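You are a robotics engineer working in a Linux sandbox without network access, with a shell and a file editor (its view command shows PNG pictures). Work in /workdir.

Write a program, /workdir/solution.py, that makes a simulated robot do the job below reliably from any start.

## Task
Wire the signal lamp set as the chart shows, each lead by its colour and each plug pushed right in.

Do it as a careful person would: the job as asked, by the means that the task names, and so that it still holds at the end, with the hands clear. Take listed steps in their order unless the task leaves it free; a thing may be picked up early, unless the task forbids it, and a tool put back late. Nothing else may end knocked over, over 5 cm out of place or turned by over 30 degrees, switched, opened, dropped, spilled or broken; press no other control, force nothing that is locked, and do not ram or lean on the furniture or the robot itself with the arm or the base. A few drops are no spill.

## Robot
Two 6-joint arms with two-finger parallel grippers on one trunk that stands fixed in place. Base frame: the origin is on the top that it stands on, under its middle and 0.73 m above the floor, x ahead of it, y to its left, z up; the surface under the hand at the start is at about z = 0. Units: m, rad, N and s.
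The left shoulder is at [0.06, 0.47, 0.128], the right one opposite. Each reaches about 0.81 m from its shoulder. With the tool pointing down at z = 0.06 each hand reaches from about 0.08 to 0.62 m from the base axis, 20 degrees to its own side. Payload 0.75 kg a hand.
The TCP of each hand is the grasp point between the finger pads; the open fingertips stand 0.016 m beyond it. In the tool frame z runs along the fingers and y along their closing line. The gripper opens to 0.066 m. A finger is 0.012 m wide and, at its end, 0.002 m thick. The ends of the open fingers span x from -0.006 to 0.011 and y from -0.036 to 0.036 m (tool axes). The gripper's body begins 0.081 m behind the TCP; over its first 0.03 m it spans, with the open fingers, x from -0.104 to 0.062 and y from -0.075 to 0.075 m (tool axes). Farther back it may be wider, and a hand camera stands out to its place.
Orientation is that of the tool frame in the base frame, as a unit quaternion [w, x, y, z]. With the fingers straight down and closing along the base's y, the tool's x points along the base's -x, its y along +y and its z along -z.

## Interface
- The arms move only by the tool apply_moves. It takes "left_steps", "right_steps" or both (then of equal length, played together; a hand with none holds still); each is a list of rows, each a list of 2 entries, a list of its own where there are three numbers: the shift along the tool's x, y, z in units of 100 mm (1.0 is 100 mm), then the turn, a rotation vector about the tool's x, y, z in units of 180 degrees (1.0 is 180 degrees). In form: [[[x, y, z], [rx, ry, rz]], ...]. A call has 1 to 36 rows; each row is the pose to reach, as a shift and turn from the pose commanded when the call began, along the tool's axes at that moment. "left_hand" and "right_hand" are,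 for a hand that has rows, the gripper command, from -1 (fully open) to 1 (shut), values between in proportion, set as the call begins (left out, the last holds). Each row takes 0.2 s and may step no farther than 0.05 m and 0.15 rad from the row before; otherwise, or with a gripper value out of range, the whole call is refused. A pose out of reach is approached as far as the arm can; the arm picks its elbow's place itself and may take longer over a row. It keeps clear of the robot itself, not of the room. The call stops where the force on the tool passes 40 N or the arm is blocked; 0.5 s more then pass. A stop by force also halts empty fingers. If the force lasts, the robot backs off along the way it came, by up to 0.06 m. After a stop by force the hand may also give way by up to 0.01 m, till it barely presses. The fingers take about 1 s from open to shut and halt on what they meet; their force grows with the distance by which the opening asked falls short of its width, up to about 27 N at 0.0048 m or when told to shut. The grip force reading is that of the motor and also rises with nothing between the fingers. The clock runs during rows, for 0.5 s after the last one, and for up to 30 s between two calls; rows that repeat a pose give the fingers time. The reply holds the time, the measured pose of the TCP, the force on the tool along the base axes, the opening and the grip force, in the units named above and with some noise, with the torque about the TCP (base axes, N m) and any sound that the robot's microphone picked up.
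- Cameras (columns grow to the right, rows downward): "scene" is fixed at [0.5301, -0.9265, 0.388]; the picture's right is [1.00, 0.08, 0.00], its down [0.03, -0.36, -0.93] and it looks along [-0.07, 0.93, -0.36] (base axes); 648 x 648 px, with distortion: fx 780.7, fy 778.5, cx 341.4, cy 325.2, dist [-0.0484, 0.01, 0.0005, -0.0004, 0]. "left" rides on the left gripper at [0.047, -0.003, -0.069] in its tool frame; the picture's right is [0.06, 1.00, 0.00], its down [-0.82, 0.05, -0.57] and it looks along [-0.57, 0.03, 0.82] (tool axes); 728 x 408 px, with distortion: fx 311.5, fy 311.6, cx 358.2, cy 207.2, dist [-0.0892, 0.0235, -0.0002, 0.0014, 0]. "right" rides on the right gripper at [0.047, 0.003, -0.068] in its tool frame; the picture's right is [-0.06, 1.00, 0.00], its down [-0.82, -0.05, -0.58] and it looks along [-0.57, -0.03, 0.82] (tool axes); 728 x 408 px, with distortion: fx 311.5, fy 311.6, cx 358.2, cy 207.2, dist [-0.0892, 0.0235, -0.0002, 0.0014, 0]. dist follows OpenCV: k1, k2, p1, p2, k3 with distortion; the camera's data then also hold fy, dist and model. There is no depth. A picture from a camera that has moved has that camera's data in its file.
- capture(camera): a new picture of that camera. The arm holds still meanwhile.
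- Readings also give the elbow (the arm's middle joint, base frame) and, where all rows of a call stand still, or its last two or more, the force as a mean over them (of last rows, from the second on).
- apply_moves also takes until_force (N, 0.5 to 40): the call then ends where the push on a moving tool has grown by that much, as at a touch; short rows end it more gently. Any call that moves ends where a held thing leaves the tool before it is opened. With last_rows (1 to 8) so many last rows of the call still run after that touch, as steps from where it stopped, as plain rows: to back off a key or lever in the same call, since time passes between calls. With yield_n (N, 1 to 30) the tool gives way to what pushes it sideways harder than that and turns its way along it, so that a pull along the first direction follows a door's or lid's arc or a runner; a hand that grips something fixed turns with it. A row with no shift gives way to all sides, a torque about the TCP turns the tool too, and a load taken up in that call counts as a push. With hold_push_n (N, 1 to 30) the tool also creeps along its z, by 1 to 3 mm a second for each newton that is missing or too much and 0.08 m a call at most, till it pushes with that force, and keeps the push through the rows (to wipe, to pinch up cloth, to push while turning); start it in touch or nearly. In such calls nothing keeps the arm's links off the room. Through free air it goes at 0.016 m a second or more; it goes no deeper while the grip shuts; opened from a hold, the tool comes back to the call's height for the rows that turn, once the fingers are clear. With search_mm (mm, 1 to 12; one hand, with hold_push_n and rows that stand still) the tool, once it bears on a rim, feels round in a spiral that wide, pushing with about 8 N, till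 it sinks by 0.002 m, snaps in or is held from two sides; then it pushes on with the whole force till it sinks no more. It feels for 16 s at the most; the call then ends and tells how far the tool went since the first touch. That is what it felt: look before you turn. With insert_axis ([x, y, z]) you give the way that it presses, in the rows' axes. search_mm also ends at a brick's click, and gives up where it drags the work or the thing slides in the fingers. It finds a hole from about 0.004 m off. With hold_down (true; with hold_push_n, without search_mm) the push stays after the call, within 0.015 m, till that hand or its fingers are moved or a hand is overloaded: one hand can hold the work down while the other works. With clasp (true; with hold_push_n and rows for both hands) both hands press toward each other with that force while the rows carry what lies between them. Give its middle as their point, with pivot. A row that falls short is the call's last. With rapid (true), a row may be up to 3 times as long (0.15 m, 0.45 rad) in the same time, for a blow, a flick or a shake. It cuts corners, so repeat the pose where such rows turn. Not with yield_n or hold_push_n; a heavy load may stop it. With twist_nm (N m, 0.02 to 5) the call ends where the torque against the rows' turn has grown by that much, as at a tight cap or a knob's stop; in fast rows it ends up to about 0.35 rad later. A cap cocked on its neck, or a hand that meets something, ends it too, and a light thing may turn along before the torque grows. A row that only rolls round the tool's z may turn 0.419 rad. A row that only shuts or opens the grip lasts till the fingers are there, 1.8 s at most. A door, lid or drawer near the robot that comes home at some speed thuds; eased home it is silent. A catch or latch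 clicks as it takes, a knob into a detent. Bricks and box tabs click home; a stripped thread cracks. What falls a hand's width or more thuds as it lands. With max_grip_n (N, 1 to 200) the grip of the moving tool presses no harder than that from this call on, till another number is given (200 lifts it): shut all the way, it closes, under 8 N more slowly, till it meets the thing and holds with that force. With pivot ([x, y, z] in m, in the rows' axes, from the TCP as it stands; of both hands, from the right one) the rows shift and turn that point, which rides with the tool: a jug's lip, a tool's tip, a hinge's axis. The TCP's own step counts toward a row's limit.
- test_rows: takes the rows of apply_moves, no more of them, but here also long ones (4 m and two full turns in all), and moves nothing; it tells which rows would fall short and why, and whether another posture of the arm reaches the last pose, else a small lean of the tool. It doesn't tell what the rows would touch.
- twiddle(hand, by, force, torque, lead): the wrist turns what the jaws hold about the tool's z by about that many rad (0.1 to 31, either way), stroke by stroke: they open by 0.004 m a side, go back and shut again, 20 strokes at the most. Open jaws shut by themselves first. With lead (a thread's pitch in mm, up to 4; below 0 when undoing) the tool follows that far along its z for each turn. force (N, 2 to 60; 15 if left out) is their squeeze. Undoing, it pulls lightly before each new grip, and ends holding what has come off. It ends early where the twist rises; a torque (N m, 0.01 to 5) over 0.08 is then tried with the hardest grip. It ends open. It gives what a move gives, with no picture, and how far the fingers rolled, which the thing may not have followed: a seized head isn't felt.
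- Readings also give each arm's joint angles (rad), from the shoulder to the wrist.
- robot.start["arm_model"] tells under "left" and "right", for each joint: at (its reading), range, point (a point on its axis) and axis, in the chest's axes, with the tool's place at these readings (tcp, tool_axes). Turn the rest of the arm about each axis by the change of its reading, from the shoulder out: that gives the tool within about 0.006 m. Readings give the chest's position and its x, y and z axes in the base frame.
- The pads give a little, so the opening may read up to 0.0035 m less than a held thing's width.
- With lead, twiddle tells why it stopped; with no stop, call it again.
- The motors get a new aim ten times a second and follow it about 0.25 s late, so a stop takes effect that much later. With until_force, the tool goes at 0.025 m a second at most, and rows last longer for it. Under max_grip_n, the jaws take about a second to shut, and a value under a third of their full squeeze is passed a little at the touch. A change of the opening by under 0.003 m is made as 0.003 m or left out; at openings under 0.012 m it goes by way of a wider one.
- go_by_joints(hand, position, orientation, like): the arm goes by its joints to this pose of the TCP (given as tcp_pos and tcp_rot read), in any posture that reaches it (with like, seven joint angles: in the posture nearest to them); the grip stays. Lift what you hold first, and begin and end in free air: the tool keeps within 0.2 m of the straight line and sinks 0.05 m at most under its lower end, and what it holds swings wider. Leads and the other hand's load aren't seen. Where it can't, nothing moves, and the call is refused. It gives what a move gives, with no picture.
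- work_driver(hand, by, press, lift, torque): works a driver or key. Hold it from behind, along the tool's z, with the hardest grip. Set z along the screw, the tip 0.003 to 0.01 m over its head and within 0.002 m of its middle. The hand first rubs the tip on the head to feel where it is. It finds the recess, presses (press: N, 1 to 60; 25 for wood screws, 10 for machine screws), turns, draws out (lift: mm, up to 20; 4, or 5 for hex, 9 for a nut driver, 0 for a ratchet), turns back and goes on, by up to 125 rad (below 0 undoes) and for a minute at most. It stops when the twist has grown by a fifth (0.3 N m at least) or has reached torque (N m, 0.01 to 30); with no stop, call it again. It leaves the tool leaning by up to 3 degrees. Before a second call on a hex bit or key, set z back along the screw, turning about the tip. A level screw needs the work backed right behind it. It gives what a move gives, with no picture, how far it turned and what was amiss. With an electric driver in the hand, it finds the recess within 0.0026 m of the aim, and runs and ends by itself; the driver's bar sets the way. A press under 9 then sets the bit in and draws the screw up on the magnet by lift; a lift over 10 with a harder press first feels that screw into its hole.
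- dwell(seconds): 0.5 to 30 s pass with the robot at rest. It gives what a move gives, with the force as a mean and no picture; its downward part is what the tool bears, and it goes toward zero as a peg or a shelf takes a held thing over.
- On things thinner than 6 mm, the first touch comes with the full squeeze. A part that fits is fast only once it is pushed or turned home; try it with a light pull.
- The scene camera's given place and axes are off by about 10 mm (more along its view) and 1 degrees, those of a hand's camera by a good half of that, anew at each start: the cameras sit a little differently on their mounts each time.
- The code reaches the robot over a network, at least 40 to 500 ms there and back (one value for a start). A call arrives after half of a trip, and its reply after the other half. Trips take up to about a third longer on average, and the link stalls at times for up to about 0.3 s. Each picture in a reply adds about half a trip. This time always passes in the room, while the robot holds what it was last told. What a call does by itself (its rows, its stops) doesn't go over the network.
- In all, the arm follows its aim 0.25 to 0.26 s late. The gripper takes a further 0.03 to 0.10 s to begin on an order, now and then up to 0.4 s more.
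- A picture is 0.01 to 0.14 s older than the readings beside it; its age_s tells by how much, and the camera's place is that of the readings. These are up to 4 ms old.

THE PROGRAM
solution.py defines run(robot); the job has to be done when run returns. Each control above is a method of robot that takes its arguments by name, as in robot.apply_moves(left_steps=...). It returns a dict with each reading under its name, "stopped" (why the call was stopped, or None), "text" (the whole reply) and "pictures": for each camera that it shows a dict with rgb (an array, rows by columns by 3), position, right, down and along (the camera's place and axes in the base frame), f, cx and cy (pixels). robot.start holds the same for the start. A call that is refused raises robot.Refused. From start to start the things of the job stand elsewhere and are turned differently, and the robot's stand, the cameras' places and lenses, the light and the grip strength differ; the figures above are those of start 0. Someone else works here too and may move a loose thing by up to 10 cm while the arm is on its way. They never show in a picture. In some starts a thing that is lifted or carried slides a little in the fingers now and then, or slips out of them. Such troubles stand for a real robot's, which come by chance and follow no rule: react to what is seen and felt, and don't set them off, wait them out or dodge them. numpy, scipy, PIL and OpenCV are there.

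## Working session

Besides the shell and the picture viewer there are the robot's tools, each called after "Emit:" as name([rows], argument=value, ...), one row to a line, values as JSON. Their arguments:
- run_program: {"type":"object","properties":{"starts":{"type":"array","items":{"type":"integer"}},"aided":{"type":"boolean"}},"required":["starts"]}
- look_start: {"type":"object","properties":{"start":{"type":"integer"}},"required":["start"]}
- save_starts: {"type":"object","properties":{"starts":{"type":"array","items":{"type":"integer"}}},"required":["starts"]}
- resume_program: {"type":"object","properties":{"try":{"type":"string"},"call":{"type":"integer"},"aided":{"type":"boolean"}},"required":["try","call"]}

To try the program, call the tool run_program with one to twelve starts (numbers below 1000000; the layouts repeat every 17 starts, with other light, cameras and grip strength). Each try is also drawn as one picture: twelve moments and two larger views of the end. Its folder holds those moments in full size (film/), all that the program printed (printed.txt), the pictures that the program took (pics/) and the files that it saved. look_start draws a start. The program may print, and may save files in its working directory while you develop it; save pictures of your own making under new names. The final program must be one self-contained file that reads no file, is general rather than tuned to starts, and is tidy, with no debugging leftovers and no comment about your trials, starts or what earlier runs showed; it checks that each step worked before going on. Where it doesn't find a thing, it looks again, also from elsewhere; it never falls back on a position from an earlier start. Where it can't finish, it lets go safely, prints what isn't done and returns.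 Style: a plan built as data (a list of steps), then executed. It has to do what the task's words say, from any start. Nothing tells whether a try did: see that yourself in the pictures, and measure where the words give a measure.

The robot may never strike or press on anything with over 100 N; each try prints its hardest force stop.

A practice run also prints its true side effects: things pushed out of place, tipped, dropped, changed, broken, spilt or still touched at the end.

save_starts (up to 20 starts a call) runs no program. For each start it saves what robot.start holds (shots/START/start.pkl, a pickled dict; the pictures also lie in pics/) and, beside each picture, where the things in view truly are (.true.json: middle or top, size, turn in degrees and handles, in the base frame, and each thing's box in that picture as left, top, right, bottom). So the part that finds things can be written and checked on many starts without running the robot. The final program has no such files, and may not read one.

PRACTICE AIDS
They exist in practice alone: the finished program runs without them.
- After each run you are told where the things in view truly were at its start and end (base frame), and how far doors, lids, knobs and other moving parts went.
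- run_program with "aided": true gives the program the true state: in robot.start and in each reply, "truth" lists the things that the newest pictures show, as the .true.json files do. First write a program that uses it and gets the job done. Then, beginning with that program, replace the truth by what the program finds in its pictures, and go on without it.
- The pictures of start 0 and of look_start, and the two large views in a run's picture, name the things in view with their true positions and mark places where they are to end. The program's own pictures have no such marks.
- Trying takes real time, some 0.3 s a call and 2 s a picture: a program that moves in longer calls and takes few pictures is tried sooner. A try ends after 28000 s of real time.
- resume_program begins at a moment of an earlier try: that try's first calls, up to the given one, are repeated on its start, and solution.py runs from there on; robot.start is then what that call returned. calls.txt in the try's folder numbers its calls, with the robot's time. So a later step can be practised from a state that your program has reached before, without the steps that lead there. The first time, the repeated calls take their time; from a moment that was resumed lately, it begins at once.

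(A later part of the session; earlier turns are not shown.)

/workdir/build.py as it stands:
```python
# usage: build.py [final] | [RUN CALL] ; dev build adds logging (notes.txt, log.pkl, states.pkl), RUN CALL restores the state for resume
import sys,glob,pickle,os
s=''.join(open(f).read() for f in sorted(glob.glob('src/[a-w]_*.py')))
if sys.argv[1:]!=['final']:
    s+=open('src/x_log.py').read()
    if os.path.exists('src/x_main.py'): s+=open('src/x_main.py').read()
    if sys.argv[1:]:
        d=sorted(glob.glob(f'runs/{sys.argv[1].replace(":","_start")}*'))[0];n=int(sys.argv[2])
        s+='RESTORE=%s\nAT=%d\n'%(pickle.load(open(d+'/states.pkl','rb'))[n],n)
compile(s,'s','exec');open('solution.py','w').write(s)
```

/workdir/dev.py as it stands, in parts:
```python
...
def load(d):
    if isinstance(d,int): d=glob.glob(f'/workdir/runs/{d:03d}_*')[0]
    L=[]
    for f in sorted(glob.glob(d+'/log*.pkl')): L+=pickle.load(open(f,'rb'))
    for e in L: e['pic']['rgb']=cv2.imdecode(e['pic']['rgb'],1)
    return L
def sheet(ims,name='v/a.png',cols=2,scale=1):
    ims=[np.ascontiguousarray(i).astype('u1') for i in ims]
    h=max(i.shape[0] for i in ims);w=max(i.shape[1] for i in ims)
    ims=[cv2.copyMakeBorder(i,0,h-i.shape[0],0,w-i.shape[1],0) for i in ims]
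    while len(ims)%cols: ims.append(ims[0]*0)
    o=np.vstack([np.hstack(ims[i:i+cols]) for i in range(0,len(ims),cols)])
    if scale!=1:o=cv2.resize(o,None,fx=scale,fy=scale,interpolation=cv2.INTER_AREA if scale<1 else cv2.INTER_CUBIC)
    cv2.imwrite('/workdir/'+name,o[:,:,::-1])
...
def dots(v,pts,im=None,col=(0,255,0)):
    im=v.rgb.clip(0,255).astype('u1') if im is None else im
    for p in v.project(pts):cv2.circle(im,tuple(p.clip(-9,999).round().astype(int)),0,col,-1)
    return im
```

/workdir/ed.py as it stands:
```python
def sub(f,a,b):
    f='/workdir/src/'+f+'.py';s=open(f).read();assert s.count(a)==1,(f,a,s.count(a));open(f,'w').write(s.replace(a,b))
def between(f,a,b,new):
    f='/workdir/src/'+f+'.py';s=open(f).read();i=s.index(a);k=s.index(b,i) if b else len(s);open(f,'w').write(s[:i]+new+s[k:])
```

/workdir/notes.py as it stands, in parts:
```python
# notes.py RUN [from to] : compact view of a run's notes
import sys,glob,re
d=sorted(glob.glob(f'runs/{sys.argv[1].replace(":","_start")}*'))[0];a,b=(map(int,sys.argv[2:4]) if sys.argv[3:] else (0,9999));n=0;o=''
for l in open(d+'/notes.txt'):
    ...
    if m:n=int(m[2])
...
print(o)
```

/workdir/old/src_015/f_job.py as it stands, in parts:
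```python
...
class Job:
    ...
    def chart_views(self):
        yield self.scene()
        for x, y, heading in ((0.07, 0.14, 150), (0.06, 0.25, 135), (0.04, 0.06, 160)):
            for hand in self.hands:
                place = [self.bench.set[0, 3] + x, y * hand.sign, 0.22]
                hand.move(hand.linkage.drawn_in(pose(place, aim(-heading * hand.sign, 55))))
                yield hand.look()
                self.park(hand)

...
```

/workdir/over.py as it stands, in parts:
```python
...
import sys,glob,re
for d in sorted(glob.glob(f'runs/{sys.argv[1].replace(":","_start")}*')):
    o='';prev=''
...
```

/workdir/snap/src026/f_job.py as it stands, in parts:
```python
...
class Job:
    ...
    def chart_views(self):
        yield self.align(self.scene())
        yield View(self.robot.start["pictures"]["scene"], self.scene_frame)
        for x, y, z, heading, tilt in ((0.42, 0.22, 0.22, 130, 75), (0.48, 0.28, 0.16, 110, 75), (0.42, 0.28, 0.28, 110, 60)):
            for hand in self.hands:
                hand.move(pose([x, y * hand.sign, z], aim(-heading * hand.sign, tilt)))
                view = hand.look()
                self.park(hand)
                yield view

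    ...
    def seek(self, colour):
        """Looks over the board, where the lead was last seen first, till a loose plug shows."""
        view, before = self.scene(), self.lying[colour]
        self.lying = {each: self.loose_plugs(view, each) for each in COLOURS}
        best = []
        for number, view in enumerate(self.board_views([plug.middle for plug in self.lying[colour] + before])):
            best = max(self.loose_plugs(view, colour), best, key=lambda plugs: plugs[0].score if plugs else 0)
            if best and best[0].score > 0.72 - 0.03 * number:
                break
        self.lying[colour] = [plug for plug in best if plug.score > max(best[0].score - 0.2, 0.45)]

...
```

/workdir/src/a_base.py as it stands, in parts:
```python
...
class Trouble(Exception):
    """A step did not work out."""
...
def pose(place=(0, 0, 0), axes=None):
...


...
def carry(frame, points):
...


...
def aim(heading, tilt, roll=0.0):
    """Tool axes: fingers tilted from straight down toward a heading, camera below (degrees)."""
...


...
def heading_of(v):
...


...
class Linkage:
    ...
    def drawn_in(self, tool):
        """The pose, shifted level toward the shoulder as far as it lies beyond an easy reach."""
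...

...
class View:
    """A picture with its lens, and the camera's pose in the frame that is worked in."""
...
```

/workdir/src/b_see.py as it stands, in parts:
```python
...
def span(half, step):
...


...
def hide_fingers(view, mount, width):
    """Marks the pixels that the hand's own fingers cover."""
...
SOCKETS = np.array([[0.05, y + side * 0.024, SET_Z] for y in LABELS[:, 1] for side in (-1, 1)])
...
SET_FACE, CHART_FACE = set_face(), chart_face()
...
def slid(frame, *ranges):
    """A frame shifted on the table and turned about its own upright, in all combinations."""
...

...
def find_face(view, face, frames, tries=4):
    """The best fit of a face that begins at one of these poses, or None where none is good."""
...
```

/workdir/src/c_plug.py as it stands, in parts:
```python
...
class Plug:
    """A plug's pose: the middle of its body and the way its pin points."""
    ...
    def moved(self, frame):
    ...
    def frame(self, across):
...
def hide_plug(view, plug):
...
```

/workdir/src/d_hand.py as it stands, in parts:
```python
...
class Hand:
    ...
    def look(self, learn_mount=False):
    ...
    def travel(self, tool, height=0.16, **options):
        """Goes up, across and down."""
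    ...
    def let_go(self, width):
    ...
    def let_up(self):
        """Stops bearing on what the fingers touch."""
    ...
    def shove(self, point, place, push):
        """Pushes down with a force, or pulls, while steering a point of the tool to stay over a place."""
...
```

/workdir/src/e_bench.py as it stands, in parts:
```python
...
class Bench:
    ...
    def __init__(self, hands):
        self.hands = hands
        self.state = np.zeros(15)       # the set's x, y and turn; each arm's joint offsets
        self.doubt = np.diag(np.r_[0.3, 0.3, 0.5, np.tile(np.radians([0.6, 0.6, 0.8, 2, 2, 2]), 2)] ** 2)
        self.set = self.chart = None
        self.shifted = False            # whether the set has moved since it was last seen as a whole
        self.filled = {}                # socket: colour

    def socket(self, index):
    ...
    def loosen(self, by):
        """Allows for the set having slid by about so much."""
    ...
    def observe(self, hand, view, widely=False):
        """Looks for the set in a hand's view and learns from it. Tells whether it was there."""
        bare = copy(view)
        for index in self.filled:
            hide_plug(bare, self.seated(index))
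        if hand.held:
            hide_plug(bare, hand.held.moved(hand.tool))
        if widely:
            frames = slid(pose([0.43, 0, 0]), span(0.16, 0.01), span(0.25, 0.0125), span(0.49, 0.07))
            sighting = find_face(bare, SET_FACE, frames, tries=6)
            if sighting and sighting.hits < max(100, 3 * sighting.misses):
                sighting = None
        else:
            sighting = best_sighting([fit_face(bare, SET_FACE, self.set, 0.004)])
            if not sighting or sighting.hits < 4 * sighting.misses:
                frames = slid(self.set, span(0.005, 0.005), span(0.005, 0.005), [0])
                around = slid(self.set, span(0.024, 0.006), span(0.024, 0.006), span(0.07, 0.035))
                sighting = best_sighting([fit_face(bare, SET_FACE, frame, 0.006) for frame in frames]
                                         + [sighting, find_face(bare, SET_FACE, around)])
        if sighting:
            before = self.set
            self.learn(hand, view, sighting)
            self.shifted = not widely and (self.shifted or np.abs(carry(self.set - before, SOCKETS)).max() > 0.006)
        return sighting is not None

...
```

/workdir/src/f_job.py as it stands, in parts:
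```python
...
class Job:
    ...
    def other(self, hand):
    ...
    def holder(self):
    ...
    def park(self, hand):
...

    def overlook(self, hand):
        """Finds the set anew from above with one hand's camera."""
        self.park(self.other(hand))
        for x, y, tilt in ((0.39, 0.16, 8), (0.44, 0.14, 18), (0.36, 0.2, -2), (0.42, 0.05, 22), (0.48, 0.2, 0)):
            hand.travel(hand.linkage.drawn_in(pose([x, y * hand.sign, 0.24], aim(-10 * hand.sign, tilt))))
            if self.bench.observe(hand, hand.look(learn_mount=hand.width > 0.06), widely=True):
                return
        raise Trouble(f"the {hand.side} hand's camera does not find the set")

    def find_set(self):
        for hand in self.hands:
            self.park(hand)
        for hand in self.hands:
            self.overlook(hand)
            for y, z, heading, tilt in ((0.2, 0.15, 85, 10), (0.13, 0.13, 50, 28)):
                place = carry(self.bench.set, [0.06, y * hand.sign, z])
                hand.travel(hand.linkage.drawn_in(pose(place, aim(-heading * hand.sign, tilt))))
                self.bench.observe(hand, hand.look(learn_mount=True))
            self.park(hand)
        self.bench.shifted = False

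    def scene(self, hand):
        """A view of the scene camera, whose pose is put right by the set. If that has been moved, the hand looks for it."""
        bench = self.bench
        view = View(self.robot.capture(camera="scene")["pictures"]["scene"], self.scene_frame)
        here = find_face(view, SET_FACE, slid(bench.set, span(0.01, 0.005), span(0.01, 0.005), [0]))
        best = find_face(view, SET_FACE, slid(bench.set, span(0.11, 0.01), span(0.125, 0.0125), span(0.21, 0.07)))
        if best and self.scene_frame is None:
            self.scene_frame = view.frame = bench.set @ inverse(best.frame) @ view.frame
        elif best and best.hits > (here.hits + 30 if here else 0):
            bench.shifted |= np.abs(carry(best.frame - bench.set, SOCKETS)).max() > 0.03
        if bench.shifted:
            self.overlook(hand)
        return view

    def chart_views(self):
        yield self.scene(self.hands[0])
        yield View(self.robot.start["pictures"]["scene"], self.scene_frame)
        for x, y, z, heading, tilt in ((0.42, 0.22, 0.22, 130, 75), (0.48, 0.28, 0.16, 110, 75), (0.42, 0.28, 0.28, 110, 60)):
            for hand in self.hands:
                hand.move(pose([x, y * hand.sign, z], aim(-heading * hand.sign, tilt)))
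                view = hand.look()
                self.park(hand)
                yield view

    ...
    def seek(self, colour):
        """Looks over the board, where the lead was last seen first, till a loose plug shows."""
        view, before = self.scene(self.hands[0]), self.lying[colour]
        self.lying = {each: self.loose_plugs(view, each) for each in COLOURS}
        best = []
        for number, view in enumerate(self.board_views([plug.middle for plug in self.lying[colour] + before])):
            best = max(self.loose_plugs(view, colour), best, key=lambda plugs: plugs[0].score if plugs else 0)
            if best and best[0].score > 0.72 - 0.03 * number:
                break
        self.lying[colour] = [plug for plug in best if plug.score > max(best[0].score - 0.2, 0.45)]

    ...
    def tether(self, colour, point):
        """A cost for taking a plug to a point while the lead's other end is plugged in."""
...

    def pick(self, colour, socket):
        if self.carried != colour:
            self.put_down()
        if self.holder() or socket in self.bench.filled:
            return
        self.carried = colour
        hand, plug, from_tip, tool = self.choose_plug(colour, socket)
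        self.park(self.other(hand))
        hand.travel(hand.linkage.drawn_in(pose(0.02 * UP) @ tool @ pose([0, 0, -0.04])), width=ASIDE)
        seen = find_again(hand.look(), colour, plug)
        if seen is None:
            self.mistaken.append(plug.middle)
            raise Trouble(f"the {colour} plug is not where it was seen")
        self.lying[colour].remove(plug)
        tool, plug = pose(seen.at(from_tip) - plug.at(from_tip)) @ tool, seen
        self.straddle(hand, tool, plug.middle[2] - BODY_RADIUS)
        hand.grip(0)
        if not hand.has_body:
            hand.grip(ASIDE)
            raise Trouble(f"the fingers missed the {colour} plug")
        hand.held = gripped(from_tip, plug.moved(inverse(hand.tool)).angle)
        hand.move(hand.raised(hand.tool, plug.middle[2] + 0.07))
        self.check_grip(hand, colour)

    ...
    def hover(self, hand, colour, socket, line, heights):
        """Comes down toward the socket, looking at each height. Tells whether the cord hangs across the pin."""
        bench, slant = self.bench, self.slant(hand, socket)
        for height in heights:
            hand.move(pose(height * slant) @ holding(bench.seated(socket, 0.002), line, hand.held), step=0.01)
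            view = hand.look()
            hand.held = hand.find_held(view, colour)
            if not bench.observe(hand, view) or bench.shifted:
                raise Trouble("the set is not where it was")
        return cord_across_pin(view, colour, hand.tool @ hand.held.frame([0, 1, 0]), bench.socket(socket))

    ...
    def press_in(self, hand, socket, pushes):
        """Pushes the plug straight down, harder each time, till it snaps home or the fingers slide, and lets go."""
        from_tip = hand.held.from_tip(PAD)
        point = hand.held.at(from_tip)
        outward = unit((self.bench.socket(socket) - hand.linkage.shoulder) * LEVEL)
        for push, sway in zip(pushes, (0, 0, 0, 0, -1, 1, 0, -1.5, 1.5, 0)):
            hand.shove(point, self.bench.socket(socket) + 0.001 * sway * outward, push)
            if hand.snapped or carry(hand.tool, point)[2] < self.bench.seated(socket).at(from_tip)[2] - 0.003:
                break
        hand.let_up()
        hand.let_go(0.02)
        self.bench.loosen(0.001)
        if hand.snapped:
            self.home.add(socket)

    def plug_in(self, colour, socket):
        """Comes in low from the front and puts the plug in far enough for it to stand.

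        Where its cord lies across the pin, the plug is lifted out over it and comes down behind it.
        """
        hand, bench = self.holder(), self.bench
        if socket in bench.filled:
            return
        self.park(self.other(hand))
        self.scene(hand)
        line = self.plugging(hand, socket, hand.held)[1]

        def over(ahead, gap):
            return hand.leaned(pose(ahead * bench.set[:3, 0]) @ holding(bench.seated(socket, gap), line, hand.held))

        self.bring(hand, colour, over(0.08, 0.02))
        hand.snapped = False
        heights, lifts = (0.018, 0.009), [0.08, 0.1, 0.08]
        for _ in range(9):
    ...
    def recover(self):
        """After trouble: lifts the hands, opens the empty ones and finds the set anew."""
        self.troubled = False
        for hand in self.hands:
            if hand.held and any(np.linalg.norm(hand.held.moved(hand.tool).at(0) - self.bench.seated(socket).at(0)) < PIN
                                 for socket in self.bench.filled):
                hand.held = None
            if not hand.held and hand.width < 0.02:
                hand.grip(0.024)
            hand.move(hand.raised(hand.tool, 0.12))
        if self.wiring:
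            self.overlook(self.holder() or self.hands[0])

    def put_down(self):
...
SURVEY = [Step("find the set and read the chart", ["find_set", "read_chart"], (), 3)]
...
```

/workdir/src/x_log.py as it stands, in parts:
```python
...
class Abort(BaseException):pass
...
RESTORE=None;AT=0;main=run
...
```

View /workdir/v/a.png

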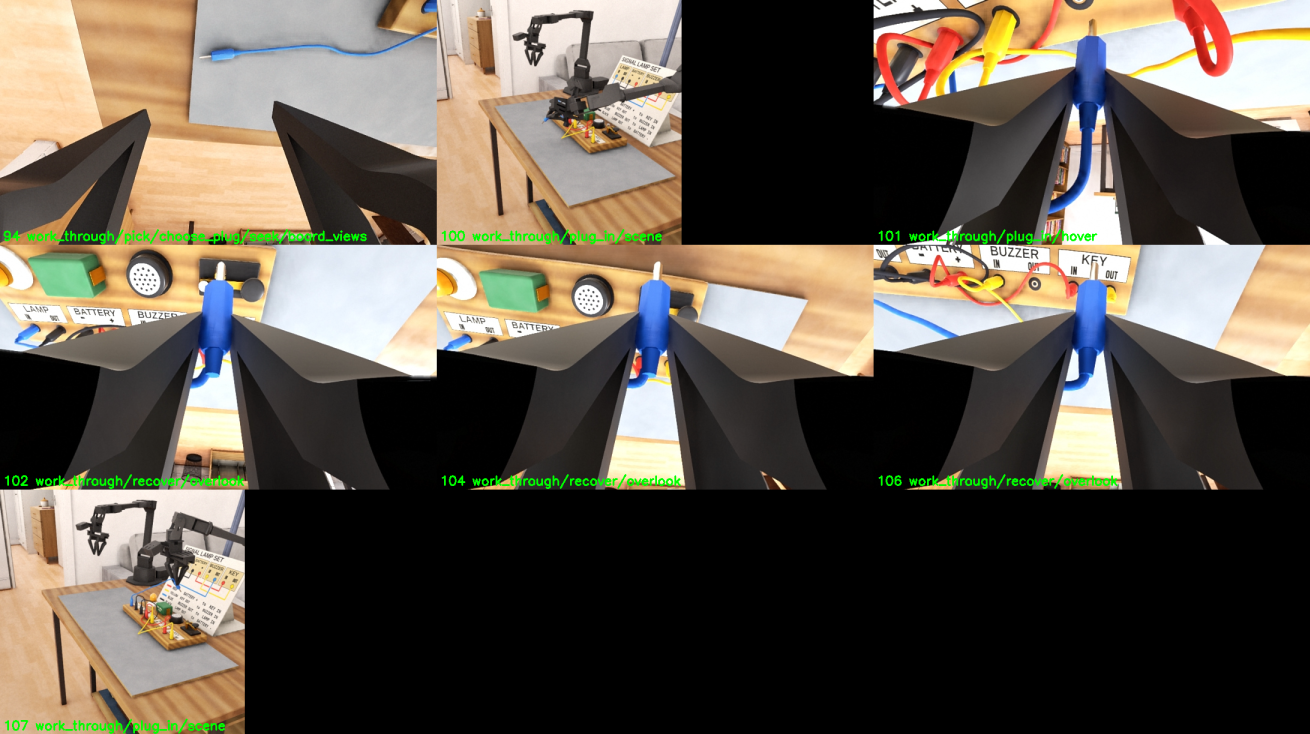

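```bash
cd /workdir && cat > t_hover.py <<'E'
import re,glob,sys,collections
D=collections.defaultdict(list)
for r in sys.argv[1:]:
  for d in sorted(glob.glob(f'runs/{r}*')):
    s=None;first=False
    for l in open(d+'/notes.txt'):
        m=re.match(r'== \d+ plug_in \w+ (\d)',l)
        if m:s=int(m[1]);first=True
        if 'PIC' in l and 'hover' in l and first:
            first=False
            m=re.search(r'face (\d+)/(\d+)',l)
            D[s].append(int(m[1]) if m else 0)
for s in sorted(D):print(s,sorted(D[s]))
E
python t_hover.py 027 028; grep -n "hover" runs/028_start110/notes.txt | head -5
```

```text
0 [0, 0, 0, 0, 0, 0, 0, 0, 0, 0]
1 [0, 0, 0, 0, 0, 0, 0, 0, 0, 0]
2 [0, 0, 0, 0, 0, 0, 0, 0, 0, 0]
3 [0, 0, 0, 0, 0, 0, 0, 0, 0, 0]
4 [0, 0, 0, 0, 0, 0, 0, 0, 0, 0]
5 [0, 0, 0, 0, 0, 0, 0, 0, 0, 0, 0]
6 [0, 0, 0, 0, 0, 0, 0, 0, 0, 0]
7 [0, 0, 0, 0, 0, 0, 0, 0, 0, 0]
72:47 r work_through/plug_in/hover 11 [0.4607, -0.063, 0.0927] F [5.5, 4.8, -0.4] w 0.0108 30
73:48 PIC 17 right work_through/plug_in/hover
76:49 r work_through/plug_in/hover 3 [0.4573, -0.0556, 0.0884] F [-2.9, -2.7, 0.5] w 0.0108 30
77:50 PIC 18 right work_through/plug_in/hover
82:52 r work_through/plug_in/hover 5 [0.4568, -0.0617, 0.0946] F [-5.2, -4.1, 0.3] w 0.0108 30
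```

```bash
cd /workdir && sed -n 66,84p runs/028_start110/notes.txt; cat src/x_log.py; cat dev.py
```

```text
   held 35.3@39 d-1.7 s0.00 -> 35.1@36 d-2.0 s0.98
   face 57/2 [-1.4  3.2 -1.2] set [ 0.4274 -0.0093] -12.0 [-1.1  0.3 -0.4  3.2 -0.9 -3.4]
   grip True tilt 16 tip [ 105.3 -243.4   50.3]
== 44 plug_in red 3
45 PIC 16 scene work_through/plug_in/scene
46 r work_through/plug_in/bring 19 [0.5385, -0.0656, 0.0926] F [0.0, -0.3, 1.7] w 0.0108 30
47 r work_through/plug_in/hover 11 [0.4607, -0.063, 0.0927] F [5.5, 4.8, -0.4] w 0.0108 30
48 PIC 17 right work_through/plug_in/hover
   held 35.1@36 d-2.0 s0.98 -> 35.1@36 d-2.0 s0.98
   face 129/18 [ 1.1 -0.7  2.1] set [ 0.4279 -0.0085] -12.0 [-1.  -0.1 -0.8  3.2 -0.7 -3.4]
49 r work_through/plug_in/hover 3 [0.4573, -0.0556, 0.0884] F [-2.9, -2.7, 0.5] w 0.0108 30
50 PIC 18 right work_through/plug_in/hover
   held 35.1@36 d-2.0 s0.98 -> 35.1@36 d-2.0 s0.98
   face 120/16 [ 0.2 -0.4  1. ] set [ 0.4281 -0.0083] -12.0 [-1.  -0.2 -0.9  3.3 -0.7 -3.4]
   corded True tilt 0
51 r work_through/plug_in 13 [0.4389, -0.0468, 0.1004] F [0.0, 0.7, 1.7] w 0.0108 30
52 r work_through/plug_in/hover 5 [0.4568, -0.0617, 0.0946] F [-5.2, -4.1, 0.3] w 0.0108 30
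53 PIC 19 right work_through/plug_in/hover
   held 35.1@36 d-2.0 s0.98 -> 35.1@36 d-2.0 s0.98


import pickle, inspect, time, traceback
from copy import deepcopy
np.set_printoptions(precision=4,suppress=True,linewidth=200)
class Abort(BaseException):pass
TROUBLES=[];MOST=14;LOG=[];MOVES=[];STATES={};NOTES=[];J=[None];COL=[None]
def say(*a): NOTES.append(' '.join(str(x) for x in a))
class Spy:
    def __init__(s,r,n=0): s.r=r;s.start=r.start;s.Refused=r.Refused;s.n=n;s.clock=0
    def capture(s,camera):
        J[0] and keep(J[0]);r=s.r.capture(camera=camera);s.n+=1;d=dict(r['pictures'][camera]);d['rgb']=cv2.imencode('.jpg',d['rgb'],[cv2.IMWRITE_JPEG_QUALITY,97,cv2.IMWRITE_JPEG_SAMPLING_FACTOR,cv2.IMWRITE_JPEG_SAMPLING_FACTOR_444])[1]
        e=dict(cam=camera,pic=d,truth=r.get('truth'),tag=tag(),n=s.n)
        if J[0]:
            e.update(set=J[0].bench.set,filled=dict(J[0].bench.filled))
            for h in J[0].hands:
                if h.side==camera:e.update(read=h.read,tool=h.tool,width=h.width,mount=h.mount,given=h.given,held=h.held and (h.held.middle,h.held.axis))
        LOG.append(e);say(s.n,'PIC',len(LOG)-1,camera,e['tag']);return r
    def apply_moves(s,**k):
        J[0] and keep(J[0]);r=s.r.apply_moves(**k);s.n+=1;h='left' if 'left_steps' in k else 'right';s.clock=r['clock']
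        MOVES.append(dict(n=s.n,side=h,tag=tag(),args=k,reply={a:b for a,b in r.items() if a.startswith(h) or a=='clock'}))
        ex=[l[:150] for l in r['text'].split('\n') if not l.startswith(('left_','right_','chest','clock','left joints','right joints','stops so far'))]
        say(s.n,h[0],tag(),len(k[h+'_steps']),r[h+'_tcp_pos'],'F',r[h+'_ft_force'],'w',r[h+'_grip_width'],round(r[h+'_gripper_force']),*ex);return r
def tag():
    f=inspect.currentframe().f_back.f_back;o=[]
    while f and f.f_code.co_name not in('main','run'):o.append(f.f_code.co_name);f=f.f_back
    return '/'.join(n for n in o[::-1] if n not in('play','follow','capture','look','w','move','execute','attempt','<genexpr>','trace'))
def spy(cls,name,after):
    f=getattr(cls,name) if cls else globals()[name]
    def w(*a,**k):
        r=f(*a,**k);after(r,*a,**k);return r
    setattr(cls,name,w) if cls else globals().__setitem__(name,w)
TS=[None]
def truth_of(col,p):
    for e in LOG:
        for x in e['truth'] or []:
            if x['name']=='signal lamp set':TS[0]=pose([*x['centre'][:2],0],turn([0,0,np.radians(x['yaw']-90)]))
    T=[x for x in LOG[-1]['truth'] or [] if x['name']==col+' plug']
    if not T or TS[0] is None:return 'tilt %.0f'%angle_between(p.axis,-UP)
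    p=p.moved(TS[0]@inverse(J[0].bench.set))
    x=min(T,key=lambda x:np.linalg.norm(x['centre']-p.at(.0285)))
    return 'err %s tilt %.0f/%s z%s'%(((p.at(.0285)-x['centre'])*1e3).round(1),angle_between(p.axis,-UP),x['tilt'],x['centre'][2])
_tr=Hand.trace
def trace(h,pt,pl,**k):
    q=h.linkage.joints(h.read);l=h.lead[:3]/FRICTION[:3];want=(pl[-1]-carry(h.tool,pt))@np.linalg.inv(h.linkage.levers(q,pt)[:3]);_tr(h,pt,pl,**k)
    say('   off',((carry(h.tool,pt)-pl[-1])*1e3).round(1))
Hand.trace=trace
spy(Hand,'shove',lambda r,h,pt,pl,f:say('   %dN'%f,((carry(h.tool,pt)-pl)*1e3).round(1)))
spy(Job,'choose_plug',lambda r,j,*a:say('   pick',r[0].side,r[2],'q',np.degrees(r[0].linkage.joints(r[3])).round(),'lean %.0f'%np.degrees(np.arcsin(r[3][2,1]))))
def hs(p): return '%.1f@%.0f d%.1f s%.2f'%(p.from_tip(PAD)*1e3,p.angle,(p.middle-PAD)@np.cross([0,1,0],p.axis)*1e3,p.score)
spy(None,'find_held',lambda r,v,c,e:say('   held',hs(e),'->',hs(r)))
spy(Job,'check_grip',lambda r,j,h,c,*a,**k:h.held and say('   grip',r,truth_of(c,h.held.moved(h.tool)),'tip',(carry(inverse(j.bench.set)@h.tool,h.held.at(0))*1e3).round(1)))
spy(Job,'loose_plugs',lambda r,j,v,c,*a,**k:[say('   ',c,(1e3*carry(inverse(j.bench.set),p.middle)).round().astype(int),'h%.0f s%.2f'%(heading_of(p.axis),p.score)) for p in r if c==COL[0]])
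spy(Job,'enter',lambda r,*a:say('   entered',r))
spy(Job,'hover',lambda r,j,h,c,*a:say('   corded',r,truth_of(c,h.held.moved(h.tool))))
_learn=Bench.learn
def learn(b,h,v,s):
    d=0 if b.set is None else ((s.pivot-carry(b.set@inverse(s.frame),s.pivot))*1e3).round(1)
    _learn(b,h,v,s);say('   face %d/%d'%(s.hits,s.misses),d,'set',b.state[:2],round(np.degrees(b.state[2]),1),np.degrees(h.offsets).round(1))
Bench.learn=learn
def keep(job):
    STATES[job.robot.n]=deepcopy(dict(job={k:v for k,v in vars(job).items() if k not in('robot','hands','bench')},bench={k:v for k,v in vars(job.bench).items() if k!='hands'},hands=[{k:v for k,v in vars(h).items() if k not in('robot','linkage','model','text')} for h in job.hands]))
def plain(x):
    if isinstance(x,Plug):return 'Plug(%s,%s,%r)'%(x.middle.tolist(),x.axis.tolist(),float(x.score))
    if isinstance(x,np.ndarray):return 'np.array(%s)'%x.tolist()
    if isinstance(x,np.generic):return repr(x.item())
    if isinstance(x,dict):return '{'+','.join(plain(k)+':'+plain(v) for k,v in x.items())+'}'
    if isinstance(x,(list,tuple)):return '['+','.join(map(plain,x))+']'
    return repr(x)
def step(name):
    f=getattr(Job,name)
    def w(j,*a):
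        COL[0]=a and a[0];keep(j);say('==',j.robot.n,name,*a)
        try: return f(j,*a)
        except Trouble as t:
            say('!!',t);print(j.robot.n,end=' ');TROUBLES.append(t)
            if len(TROUBLES)>=MOST:raise Abort(str(t))
            raise
        except Exception as t:
            say('!! BUG',t);print(traceback.format_exc()[-700:]);TROUBLES.append(t)
            if len(TROUBLES)>=MOST:raise Abort(str(t))
            raise
    setattr(Job,name,w)
for n in('find_set','read_chart','pick','make_upright','plug_in','push_home','inspect','recover'):step(n)
_init=Job.__init__
def init(j,r):
    _init(j,r);J[0]=j
    if RESTORE:
        vars(j).update(RESTORE['job']);vars(j.bench).update(RESTORE['bench'])
        for h,d in zip(j.hands,RESTORE['hands']):vars(h).update(d)
Job.__init__=init
RESTORE=None;AT=0;main=run
def run(robot):
    try: main(Spy(robot,AT))
    except (Exception,Abort): print(traceback.format_exc()[-600 if len(TROUBLES)<MOST else -90:])
    finally:
        pickle.dump(LOG,open('log.pkl','wb'));pickle.dump(MOVES,open('moves.pkl','wb'));open('notes.txt','w').write('\n'.join(NOTES)+'\n');pickle.dump({k:plain(v) for k,v in STATES.items()},open('states.pkl','wb'))
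        print('home',J[0].home,'filled',len(J[0].bench.filled),'pics',len(LOG))
import glob,pickle,sys,json
for f in sorted(glob.glob('/workdir/src/[a-w]_*.py')): exec(open(f).read())
np.set_printoptions(precision=4,suppress=True,linewidth=200)
def load(d):
    if isinstance(d,int): d=glob.glob(f'/workdir/runs/{d:03d}_*')[0]
    L=[]
    for f in sorted(glob.glob(d+'/log*.pkl')): L+=pickle.load(open(f,'rb'))
    for e in L: e['pic']['rgb']=cv2.imdecode(e['pic']['rgb'],1)
    return L
def sheet(ims,name='v/a.png',cols=2,scale=1):
    ims=[np.ascontiguousarray(i).astype('u1') for i in ims]
    h=max(i.shape[0] for i in ims);w=max(i.shape[1] for i in ims)
    ims=[cv2.copyMakeBorder(i,0,h-i.shape[0],0,w-i.shape[1],0) for i in ims]
    while len(ims)%cols: ims.append(ims[0]*0)
    o=np.vstack([np.hstack(ims[i:i+cols]) for i in range(0,len(ims),cols)])
    if scale!=1:o=cv2.resize(o,None,fx=scale,fy=scale,interpolation=cv2.INTER_AREA if scale<1 else cv2.INTER_CUBIC)
    cv2.imwrite('/workdir/'+name,o[:,:,::-1])
def draw(im,v,plug,z=1,col=(0,255,0)):
    (p,n),seen,fits,_=plug.dbg
    for a,b,s,f in zip(p,n,seen,fits):cv2.line(im,tuple(((a+.5)*z-.5).clip(-99,9999).round().astype(int)),tuple(((a+.5)*z-.5+4*b).clip(-99,9999).round().astype(int)),col if f else (255,0,255) if s else (0,0,255))
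def crop(v,plug,z=3,w=110,h=140):
    im=cv2.resize(v.rgb,None,fx=z,fy=z,interpolation=cv2.INTER_CUBIC).clip(0,255).astype('u1');draw(im,v,plug,z)
    c=v.project(plug.at(.027));return cv2.getRectSubPix(im,(int(w*z),int(h*z)),tuple(float(round(x*z)) for x in c))
def things(s):
    T={}
    for f in glob.glob(f'/workdir/shots/{s%17}/pics/*.true.json'):
        for t in json.load(open(f))['things']: T[t['name']]=t
    return T
def frame_of(t): return pose([*t['centre'][:2],0],turn([0,0,np.radians(t['yaw']-90)]))
def shot(s): return pickle.load(open(f'/workdir/shots/{s}/start.pkl','rb'))
def dots(v,pts,im=None,col=(0,255,0)):
    im=v.rgb.clip(0,255).astype('u1') if im is None else im
    for p in v.project(pts):cv2.circle(im,tuple(p.clip(-9,999).round().astype(int)),0,col,-1)
    return im
```

```bash
cd /workdir && cat > t_hover.py <<'E'
import re,glob,sys,collections
D=collections.defaultdict(list);E=collections.defaultdict(list)
for r in sys.argv[1:]:
  for d in sorted(glob.glob(f'runs/{r}*')):
    s=None;k=0
    T=re.sub(r'\n   ',' | ',open(d+'/notes.txt').read())
    for l in T.split('\n'):
        m=re.match(r'== \d+ plug_in \w+ (\d)',l)
        if m:s=int(m[1]);k=0
        if 'PIC' in l and 'hover' in l:
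            m=re.search(r'face (\d+)/(\d+)',l)
            (E if k else D)[s].append(int(m[1]) if m else 0);k+=1
for s in sorted(D):print(s,sorted(D[s]),'| later min',sorted(E[s])[:4])
E
python t_hover.py 026 027 028
```

```text
0 [62, 64, 71, 73, 76, 81, 82, 83, 83, 83] | later min [58, 63, 64, 68]
1 [52, 57, 60, 65, 69, 74, 82, 82, 83, 101] | later min [49, 50, 51, 51]
2 [55, 56, 58, 63, 63, 64, 70, 78, 79, 101] | later min [49, 51, 52, 59]
3 [68, 69, 71, 72, 91, 93, 110, 118, 129, 133] | later min [59, 60, 61, 62]
4 [45, 71, 74, 76, 77, 79, 81, 88, 93, 102] | later min [40, 58, 60, 61]
5 [0, 30, 45, 58, 61, 68, 69, 72, 75, 80, 84] | later min [29, 51, 57, 67]
6 [33, 45, 49, 50, 54, 65, 71, 72, 74, 98] | later min [33, 37, 47, 48]
7 [41, 50, 56, 56, 58, 67, 71, 73, 73, 74] | later min [31, 36, 44, 44]
```

```bash
cd /workdir && cat > t_home.py <<'E'
import re,glob,sys,pickle,numpy as np
R=[]
for r in sys.argv[1:]:
  for d in sorted(glob.glob(f'runs/{r}*')):
    L=pickle.load(open(d+'/log.pkl','rb'))
    T=re.sub(r'\n   ',' | ',open(d+'/notes.txt').read())
    s=None
    for l in T.split('\n'):
        m=re.match(r'== \d+ (?:plug_in|push_home) (\w+) (\d)',l)
        if m:s=int(m[2]);c=m[1]
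        if 'snap' in l and 'shove' in l:
            n=int(l.split()[0]);f=re.search(r'\| (\d+)N',l)[1]
            zs=[]
            for e in L:
                if e['n']>n and e['truth']:
                    y=[-.171,-.123,-.073,-.025,.025,.073,.123,.171][s];p=(e['set']@[.05,y,0,1])[:2]
                    for x in e['truth']:
                        if x['name']==c+' plug' and np.linalg.norm(x['centre'][:2]-p)<.02:
                            z=round(x['centre'][2]*1e3,1)
                            if not zs or zs[-1]!=z:zs.append(z)
            R.append((int(f),d[5:],s,zs))
import collections
D=collections.defaultdict(list)
for f,d,s,zs in R:D[f].append('>'.join('%g'%z for z in zs))
for f in sorted(D):print(f,D[f])
E
python t_home.py 024 026 027; python notes.py 028:104 232 252
```

```text
9 ['50']
11 ['49', '49', '49', '49', '50', '49', '49', '49', '49', '', '49', '49', '49', '49', '49', '49', '49', '49', '49', '49', '49', '50', '49', '49', '49', '49>64>49', '49>64>49']
13 ['49', '49', '49', '', '49', '49', '49', '49', '49', '50', '49', '49', '49', '49', '49', '49', '49', '', '49', '49', '', '49', '49', '50', '49', '49', '49', '49', '', '49', '49', '49', '', '49', '49', '49', '49', '49', '49', '49', '49', '49', '49', '49', '49', '49', '49', '49', '49', '50', '49>63>49']
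17 ['49', '', '49', '49', '49', '49', '49', '49', '49', '', '49', '49', '49', '49', '49', '', '49', '49', '', '49', '49', '49', '49', '49', '49', '49', '49', '49', '49', '49', '50', '49', '49', '49', '49', '49', '49', '49>64>50']
20 ['49', '49', '49', '49', '49', '49', '', '49', '49', '49', '49', '49', '49', '49', '49', '49', '49', '49', '49', '49', '50', '49', '49', '49', '49']
23 ['49', '49', '49', '49', '49', '49', '49', '49', '49', '49', '49', '49', '49>63>49', '50>51>66>51', '49>64>49']
24 ['50']
25 ['', '50>51', '49', '49', '49']
27 ['49', '51', '49', '49']

232 r enter/shove 3 [457 -8 81] F-2,-2,2 w 12 33 | 4N [-0.6 -0.9 -5.1]
233 PIC 61 right plug_in/enter | held 39.0@26 d0.4 s0.71 | face 40/10 [-0.2 -0. 0.4] | entered True
234 r press_in/shove 3 [457 -8 78] F-1,-2,5 w 11 34 | 7N [0.4 -1.3 30.1]
235 r press_in/shove 3 [457 -8 75] F0,0,9 w 11 33 | 9N [0.5 -1.5 27.1]
236 r press_in/shove 3 [457 -8 74] F0,-0,14 w 11 33 | 11N [0.4 -1.1 26.4]
237 r press_in/shove 3 [457 -8 72] F-1,1,14 w 11 33 | 13N [0.3 -0.8 24.]
238 r press_in/let_up 2 [457 -8 72] F4,4,2 w 11 33
239 r let_go/grip 1 [457 -8 72] F2,1,1 w 20 0
== 239 push_home black 1
240 r settle/shift 7 [456 -9 88] F7,5,-1 w 20 0 | off [-0.9 -1.1 -2.9]
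241 r settle/shift 7 [457 -7 93] F-1,-0,-3 w 20 0 | off [0.4 0.9 1.9]
242 r push_home/grip 1 [457 -6 93] F3,2,-0 w 4 33
243 r press_in/shove 4 [457 -7 92] F-3,-1,14 w 4 32 | 13N [-0.6 -0.4 44.7]
244 r press_in/shove 3 [457 -7 92] F-2,0,18 w 4 34 | 17N [-0.6 -0.5 44.3]
245 r press_in/shove 3 [456 -7 92] F-5,-3,21 w 4 33 | 20N [-0.9 -0.6 44.]
246 r press_in/shove 3 [456 -7 92] F-4,-3,23 w 4 33 | 23N [-1.2 -0.6 43.6]
247 r press_in/shove 3 [456 -7 91] F-4,-2,23 w 4 33 | 24N [-0.7 0.1 43.5]
248 r press_in/shove 3 [456 -6 90] F-3,-2,24 w 4 33 heard: snap | 25N [-1.7 -1.2 41.5]
249 r press_in/let_up 3 [457 -7 89] F4,4,2 w 4 33
250 r let_go/grip 1 [456 -8 88] F1,1,-0 w 20 0
251 r push_home/leave 5 [447 -38 139] F5,6,0 w 20 0
252 r park/travel 21 [417 -423 217] F5,-0,1 w 20 0
== 252 pick yellow 4
```

```bash
cd /workdir && cat > t_push.py <<'E'
import re,glob,sys,numpy as np,collections
D=collections.defaultdict(list)
for r in sys.argv[1:]:
  for d in sorted(glob.glob(f'runs/{r}*')):
    T=re.sub(r'\n   ',' | ',open(d+'/notes.txt').read())
    for l in T.split('\n'):
        if 'press_in' in l and 'shove' in l:
            m=re.search(r'\| (\d+)N',l)
            F=np.linalg.norm(eval(re.search(r'F (\[.*?\])',l)[1]))
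            if m:D[int(m[1])].append(F)
            else:print(d,l)
for f in sorted(D):print(f,len(D[f]),np.percentile(D[f],[0,50,95,100]).round())
E
python t_push.py 026 027 028; grep -n "stop" runs/026_start8/notes.txt | cut -c1-250; cat ed.py
```

```text
7 208 [ 2.  6.  9. 12.]
9 208 [ 4.  8. 12. 16.]
11 208 [ 7. 12. 15. 18.]
13 313 [10. 15. 17. 21.]
17 106 [15. 18. 21. 23.]
20 62 [17. 21. 23. 26.]
23 34 [19. 23. 25. 26.]
24 16 [20. 25. 27. 28.]
25 15 [23. 25. 28. 28.]
27 16 [23. 28. 31. 31.]
30 3 [30. 32. 33. 34.]
490:260 l plug_in 17 [0.4692, 0.0019, 0.0748] F [-2.5, 2.3, -4.1] w 0.0108 33 stopped in row 5 (left hand): the force on the tool passed its limit at 40 N (the readings are from after the stop); the commanded pose is now the mea
491:!! the left hand was stopped: stopped in row 5 (left hand): the force on the tool passed its limit at 40 N (the readings are from after the stop); the commanded pose is now the measured one
507:!! the left hand was stopped: out of reach
def sub(f,a,b):
    f='/workdir/src/'+f+'.py';s=open(f).read();assert s.count(a)==1,(f,a,s.count(a));open(f,'w').write(s.replace(a,b))
def between(f,a,b,new):
    f='/workdir/src/'+f+'.py';s=open(f).read();i=s.index(a);k=s.index(b,i) if b else len(s);open(f,'w').write(s[:i]+new+s[k:])
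```

```bash
cd /workdir && cat > t_wide.py <<'E'
from dev import *
d=sorted(glob.glob(f'runs/{sys.argv[1].replace(":","_start")}*'))[0];L=load(d);ims=[]
for i in map(int,sys.argv[2:]):
    e=L[i];v=View(e['pic'],e['tool']@e['mount']);hide_fingers(v,e['mount'],e['width'])
    if e['held']:hide_plug(v,Plug(*e['held']).moved(e['tool']))
    frames = slid(pose([0.43, 0, 0]), span(0.16, 0.01), span(0.25, 0.0125), span(0.49, 0.07))
    s=find_face(v,SET_FACE,frames,tries=6)
    print(i,s and (s.hits,s.misses,s.frame[:3,3],heading_of(s.frame[:3,0])))
    ims.append(dots(v,carry(s.frame,SET_FACE.edge)) if s else v.rgb)
sheet(ims,cols=2,scale=.8)
E
python t_wide.py 028:110 102 103 104 105 106 111
```

```text
102 (np.int64(82), np.int64(0), array([ 0.4255, -0.0101, -0.0021]), np.float64(-11.358059074640385))
103 (np.int64(139), np.int64(31), array([ 0.4253, -0.0054, -0.0015]), np.float64(-11.459775702491893))
104 (np.int64(33), np.int64(0), array([ 0.4144,  0.0652, -0.0001]), np.float64(-12.498817817931046))
105 None
106 (np.int64(141), np.int64(44), array([ 0.4147,  0.0653, -0.0001]), np.float64(-12.728100902808931))
111 (np.int64(127), np.int64(30), array([ 0.3954, -0.032 ,  0.    ]), np.float64(-12.600407160026608))
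```

View /workdir/v/a.png

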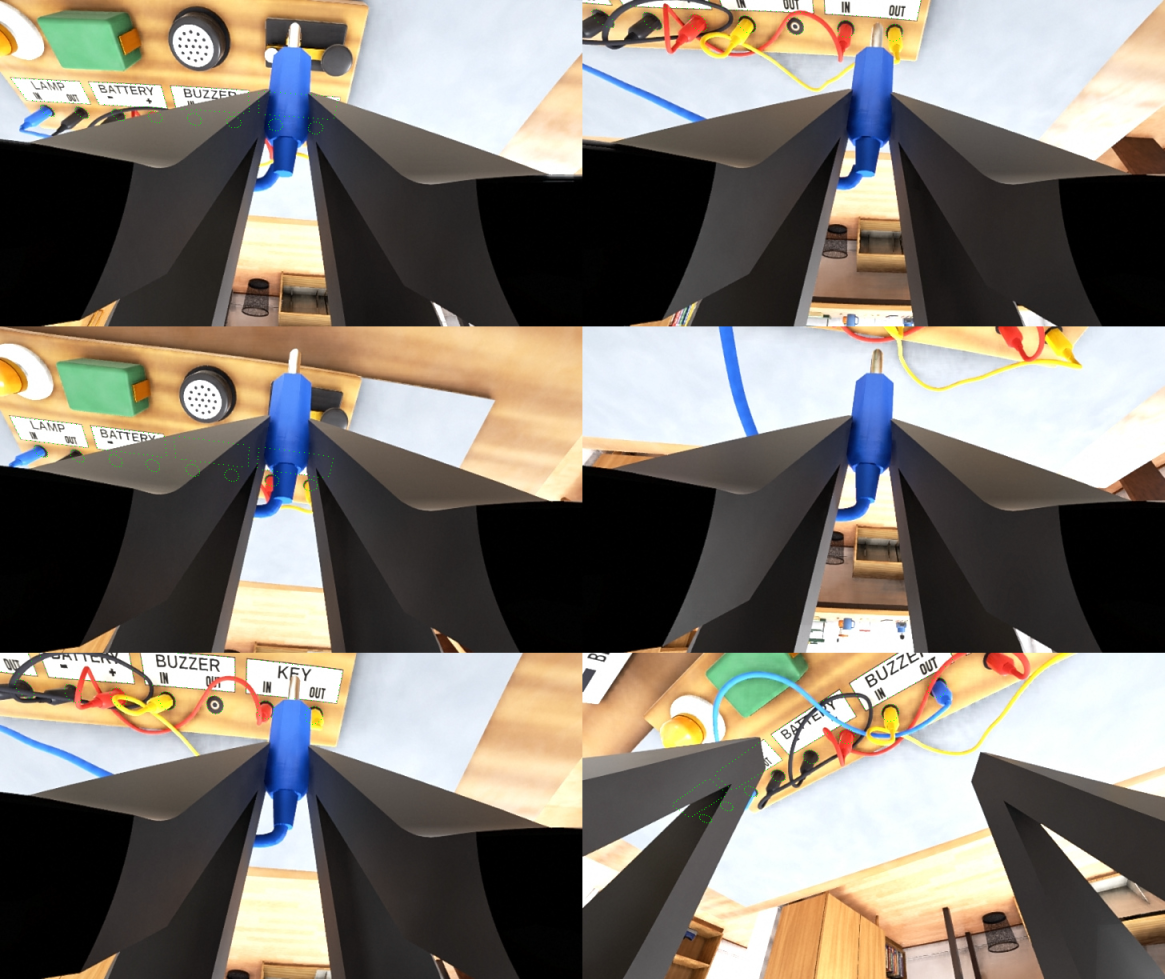

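```bash
cd /workdir && cat > /tmp/e.py <<'E'
import sys;sys.path.insert(0,'/workdir')
from ed import *
between('f_job','    def overlook(self, hand):','    def find_set(self):','''    def overlook(self, hand):
        """Looks for the set from above, as far as a held plug's cord allows. Tells whether it was found."""
        self.park(self.other(hand))
        for x, y, tilt in ((0.39, 0.16, 8), (0.44, 0.14, 18), (0.36, 0.2, -2), (0.42, 0.05, 22), (0.48, 0.2, 0)):
            tool = hand.linkage.drawn_in(pose([x, y * hand.sign, 0.24], aim(-10 * hand.sign, tilt)))
            if not hand.held or self.tether(self.carried, tool[:3, 3]) < 10:
                hand.travel(tool)
                view = hand.look(learn_mount=hand.width > 0.06)
                if self.bench.observe(hand, view, widely=True) and not self.bench.shifted:
                    return True
        return False

''')
sub('f_job','''            self.overlook(hand)
            for y, z, heading''','''            if not self.overlook(hand):
                raise Trouble(f"the {hand.side} hand's camera does not find the set")
            for y, z, heading''')
between('f_job','    def scene(self, hand):','        bench = self.bench','''    def follow_set(self):
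        """Finds the set anew if it may have been moved. A plug that hinders this is laid down."""
        if self.bench.shifted and not any(map(self.overlook, [self.holder()] if self.holder() else self.hands)):
            self.put_down()
            raise Trouble("the set is out of sight")

    def scene(self):
        """A view of the scene camera, whose pose is put right by the set. Notes if that has been moved."""
''')
sub('f_job','''        if bench.shifted:
            self.overlook(hand)
        return view
''','''        return view
''')
sub('f_job','yield self.scene(self.hands[0])','yield self.scene()')
sub('f_job','''        view, before = self.scene(self.hands[0]), self.lying[colour]
''','''        view, before = self.scene(), self.lying[colour]
        self.follow_set()
''')
sub('f_job','''    def pick(self, colour, socket):
''','''    def pick(self, colour, socket):
        self.follow_set()
''')
sub('f_job','''            if not bench.observe(hand, view) or bench.shifted:
                raise''','''            if not bench.observe(hand, view):
                self.scene()
            if bench.shifted:
                raise''')
sub('f_job','''        self.scene(hand)
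        line =''','''        self.scene()
        self.follow_set()
        line =''')
sub('f_job','''        """After trouble: lifts the hands, opens the empty ones and finds the set anew."""
        self.troubled = False
''','''        """After trouble: lifts the hands and opens the empty ones. The set may have been moved."""
        self.troubled, self.bench.shifted = False, True
''')
sub('f_job','''        if self.wiring:
            self.overlook(self.holder() or self.hands[0])
''','')
sub('f_job','''        hand.let_up()
        hand.let_go(0.02)
        self.bench.loosen(0.001)
        if hand.snapped:
            self.home.add(socket)
''','''        if hand.snapped:
            hand.shove(point, self.bench.socket(socket), min(push + 5, 31))
        hand.let_up()
        hand.let_go(0.02)
        self.bench.loosen(0.001)
        if hand.snapped:
            self.home.add(socket)
''')
sub('f_job','''"""Pushes the plug straight down, harder each time, till it snaps home or the fingers slide, and lets go."""''',
'''"""Pushes the plug down, harder each time, till it snaps or the fingers slide; seats it and lets go."""''')
sub('e_bench','''            self.shifted = not widely and (self.shifted or np.abs(carry(self.set - before, SOCKETS)).max() > 0.006)
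''','''            moved = 0 if before is None else np.abs(carry(self.set - before, SOCKETS)).max()
            self.shifted = moved > 0.03 if widely else self.shifted or moved > 0.006
''')
sub('e_bench','# whether the set has moved since it was last seen as a whole','# whether the set may have moved since its place was last made sure of')
E
python /tmp/e.py && grep -n "overlook\|follow_set\|scene(" src/f_job.py
```

```text
68:    def overlook(self, hand):
84:            if not self.overlook(hand):
93:    def follow_set(self):
95:        if self.bench.shifted and not any(map(self.overlook, [self.holder()] if self.holder() else self.hands)):
99:    def scene(self):
112:        yield self.scene()
172:        view, before = self.scene(), self.lying[colour]
173:        self.follow_set()
282:        self.follow_set()
461:                self.scene()
518:        self.scene()
519:        self.follow_set()
```

```bash
cd /workdir && cat runs/02[4678]_*/notes.txt | grep "heard" | awk '{print $3}' | sed 's/.*\///' | sort | uniq -c; cat runs/02[4678]_*/notes.txt | grep -o "heard.*" | sort | uniq -c;  grep "heard" runs/02[4678]_*/notes.txt | grep -v shove | cut -c1-200
```

```text
      1 recover
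    247 shove
      1 travel
      1 heard: pop, thud stopped in row 3 (right hand): the force on the tool passed its limit at 43 N (the readings are from after the stop); the commanded pose is now the me
    247 heard: snap
      1 heard: thud, thud stopped in row 6 (right hand): the held thing left the tool; the commanded pose is now the measured one
runs/027_start27/notes.txt:589 r work_through/recover 5 [0.4901, 0.0182, 0.0671] F [1.1, 0.4, 2.1] w 0.021 0 heard: pop, thud stopped in row 3 (right hand): the force on the tool passed its limit at 4
runs/027_start27/notes.txt:850 r work_through/recover/overlook/travel 23 [0.4183, -0.0803, 0.2044] F [-5.1, -3.7, -1.8] w 0.0 22 heard: thud, thud stopped in row 6 (right hand): the held thing left th
```

```bash
cd /workdir && cat > /tmp/e.py <<'E'
import sys;sys.path.insert(0,'/workdir')
from ed import *
sub('f_job','''        if hand.snapped:
            hand.shove(point, self.bench.socket(socket), min(push + 5, 31))
''','''        if hand.snapped:
            self.home.add(socket)
            hand.shove(point, self.bench.socket(socket), min(push + 5, 31))
''')
sub('f_job','''        self.bench.loosen(0.001)
        if hand.snapped:
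            self.home.add(socket)
''','''        self.bench.loosen(0.001)
''')
E
python /tmp/e.py; python notes.py 027:27 574 590 | cut -c1-200
cat > src/x_main.py <<'E'
_ex=execute
def execute(job,step):
    if RESTORE and job.wiring and step in SURVEY:return True
    r=_ex(job,step)
    if RESTORE and 1 in job.home:raise Abort('done')
    return r
E
python build.py 028:104 239
```

```text
574 r park/travel 7 [428 -418 224] F6,2,1 w 66 0
575 l board_views/travel 18 [433 89 185] F-6,6,-3 w 66 0
576 PIC 143 left fetch/board_views | face 103/5 [0.2 0.4 1.]
577 l park/travel 18 [422 418 219] F5,-2,1 w 66 0
578 r fetch/travel 36 [519 48 102] F1,-0,2 w 32 0
579 r fetch/travel 2 [519 48 102] F-0,-1,1 w 32 0
580 r fetch/pinch 5 [508 46 68] F8,10,-0 w 32 0
581 r settle/shift 7 [513 47 69] F-7,-9,-0 w 32 0 | off [1. 0.4 1.6]
582 r fetch/pinch 5 [514 46 59] F8,8,1 w 23 1
583 r pinch/shove 3 [514 44 58] F6,4,3 w 22 0 | 3N [2.1 -2.5 2.2]
584 r pinch/grip 1 [515 42 57] F2,0,4 w 17 2
585 r choose_plug/fetch 36 [484 32 70] F12,6,-16 w 0.0 22
586 r choose_plug/fetch 32 [490 17 47] F-2,-3,2 w 0.0 23 stopped in row 9 (right hand): the arm was blocked (hand on something outside); the commanded pose is now the mea
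!! the right hand was stopped: stopped in row 9 (right hand): the arm was blocked (hand on something outside); the commanded pose is now the measured one
== 586 recover
587 l work_through/recover 3 [422 417 219] F-2,0,-1 w 66 0
588 r recover/grip 1 [490 16 45] F-3,-4,5 w 9 0
589 r work_through/recover 5 [490 18 67] F1,0,2 w 21 0 heard: pop thud stopped in row 3 (right hand): the force on the tool passed its limit at 43 N (the readings are fro
!! the right hand was stopped: stopped in row 3 (right hand): the force on the tool passed its limit at 43 N (the readings are from after the stop); the commanded pose is
== 589 recover
590 l work_through/recover 3 [422 417 219] F-2,-0,-2 w 66 0
```

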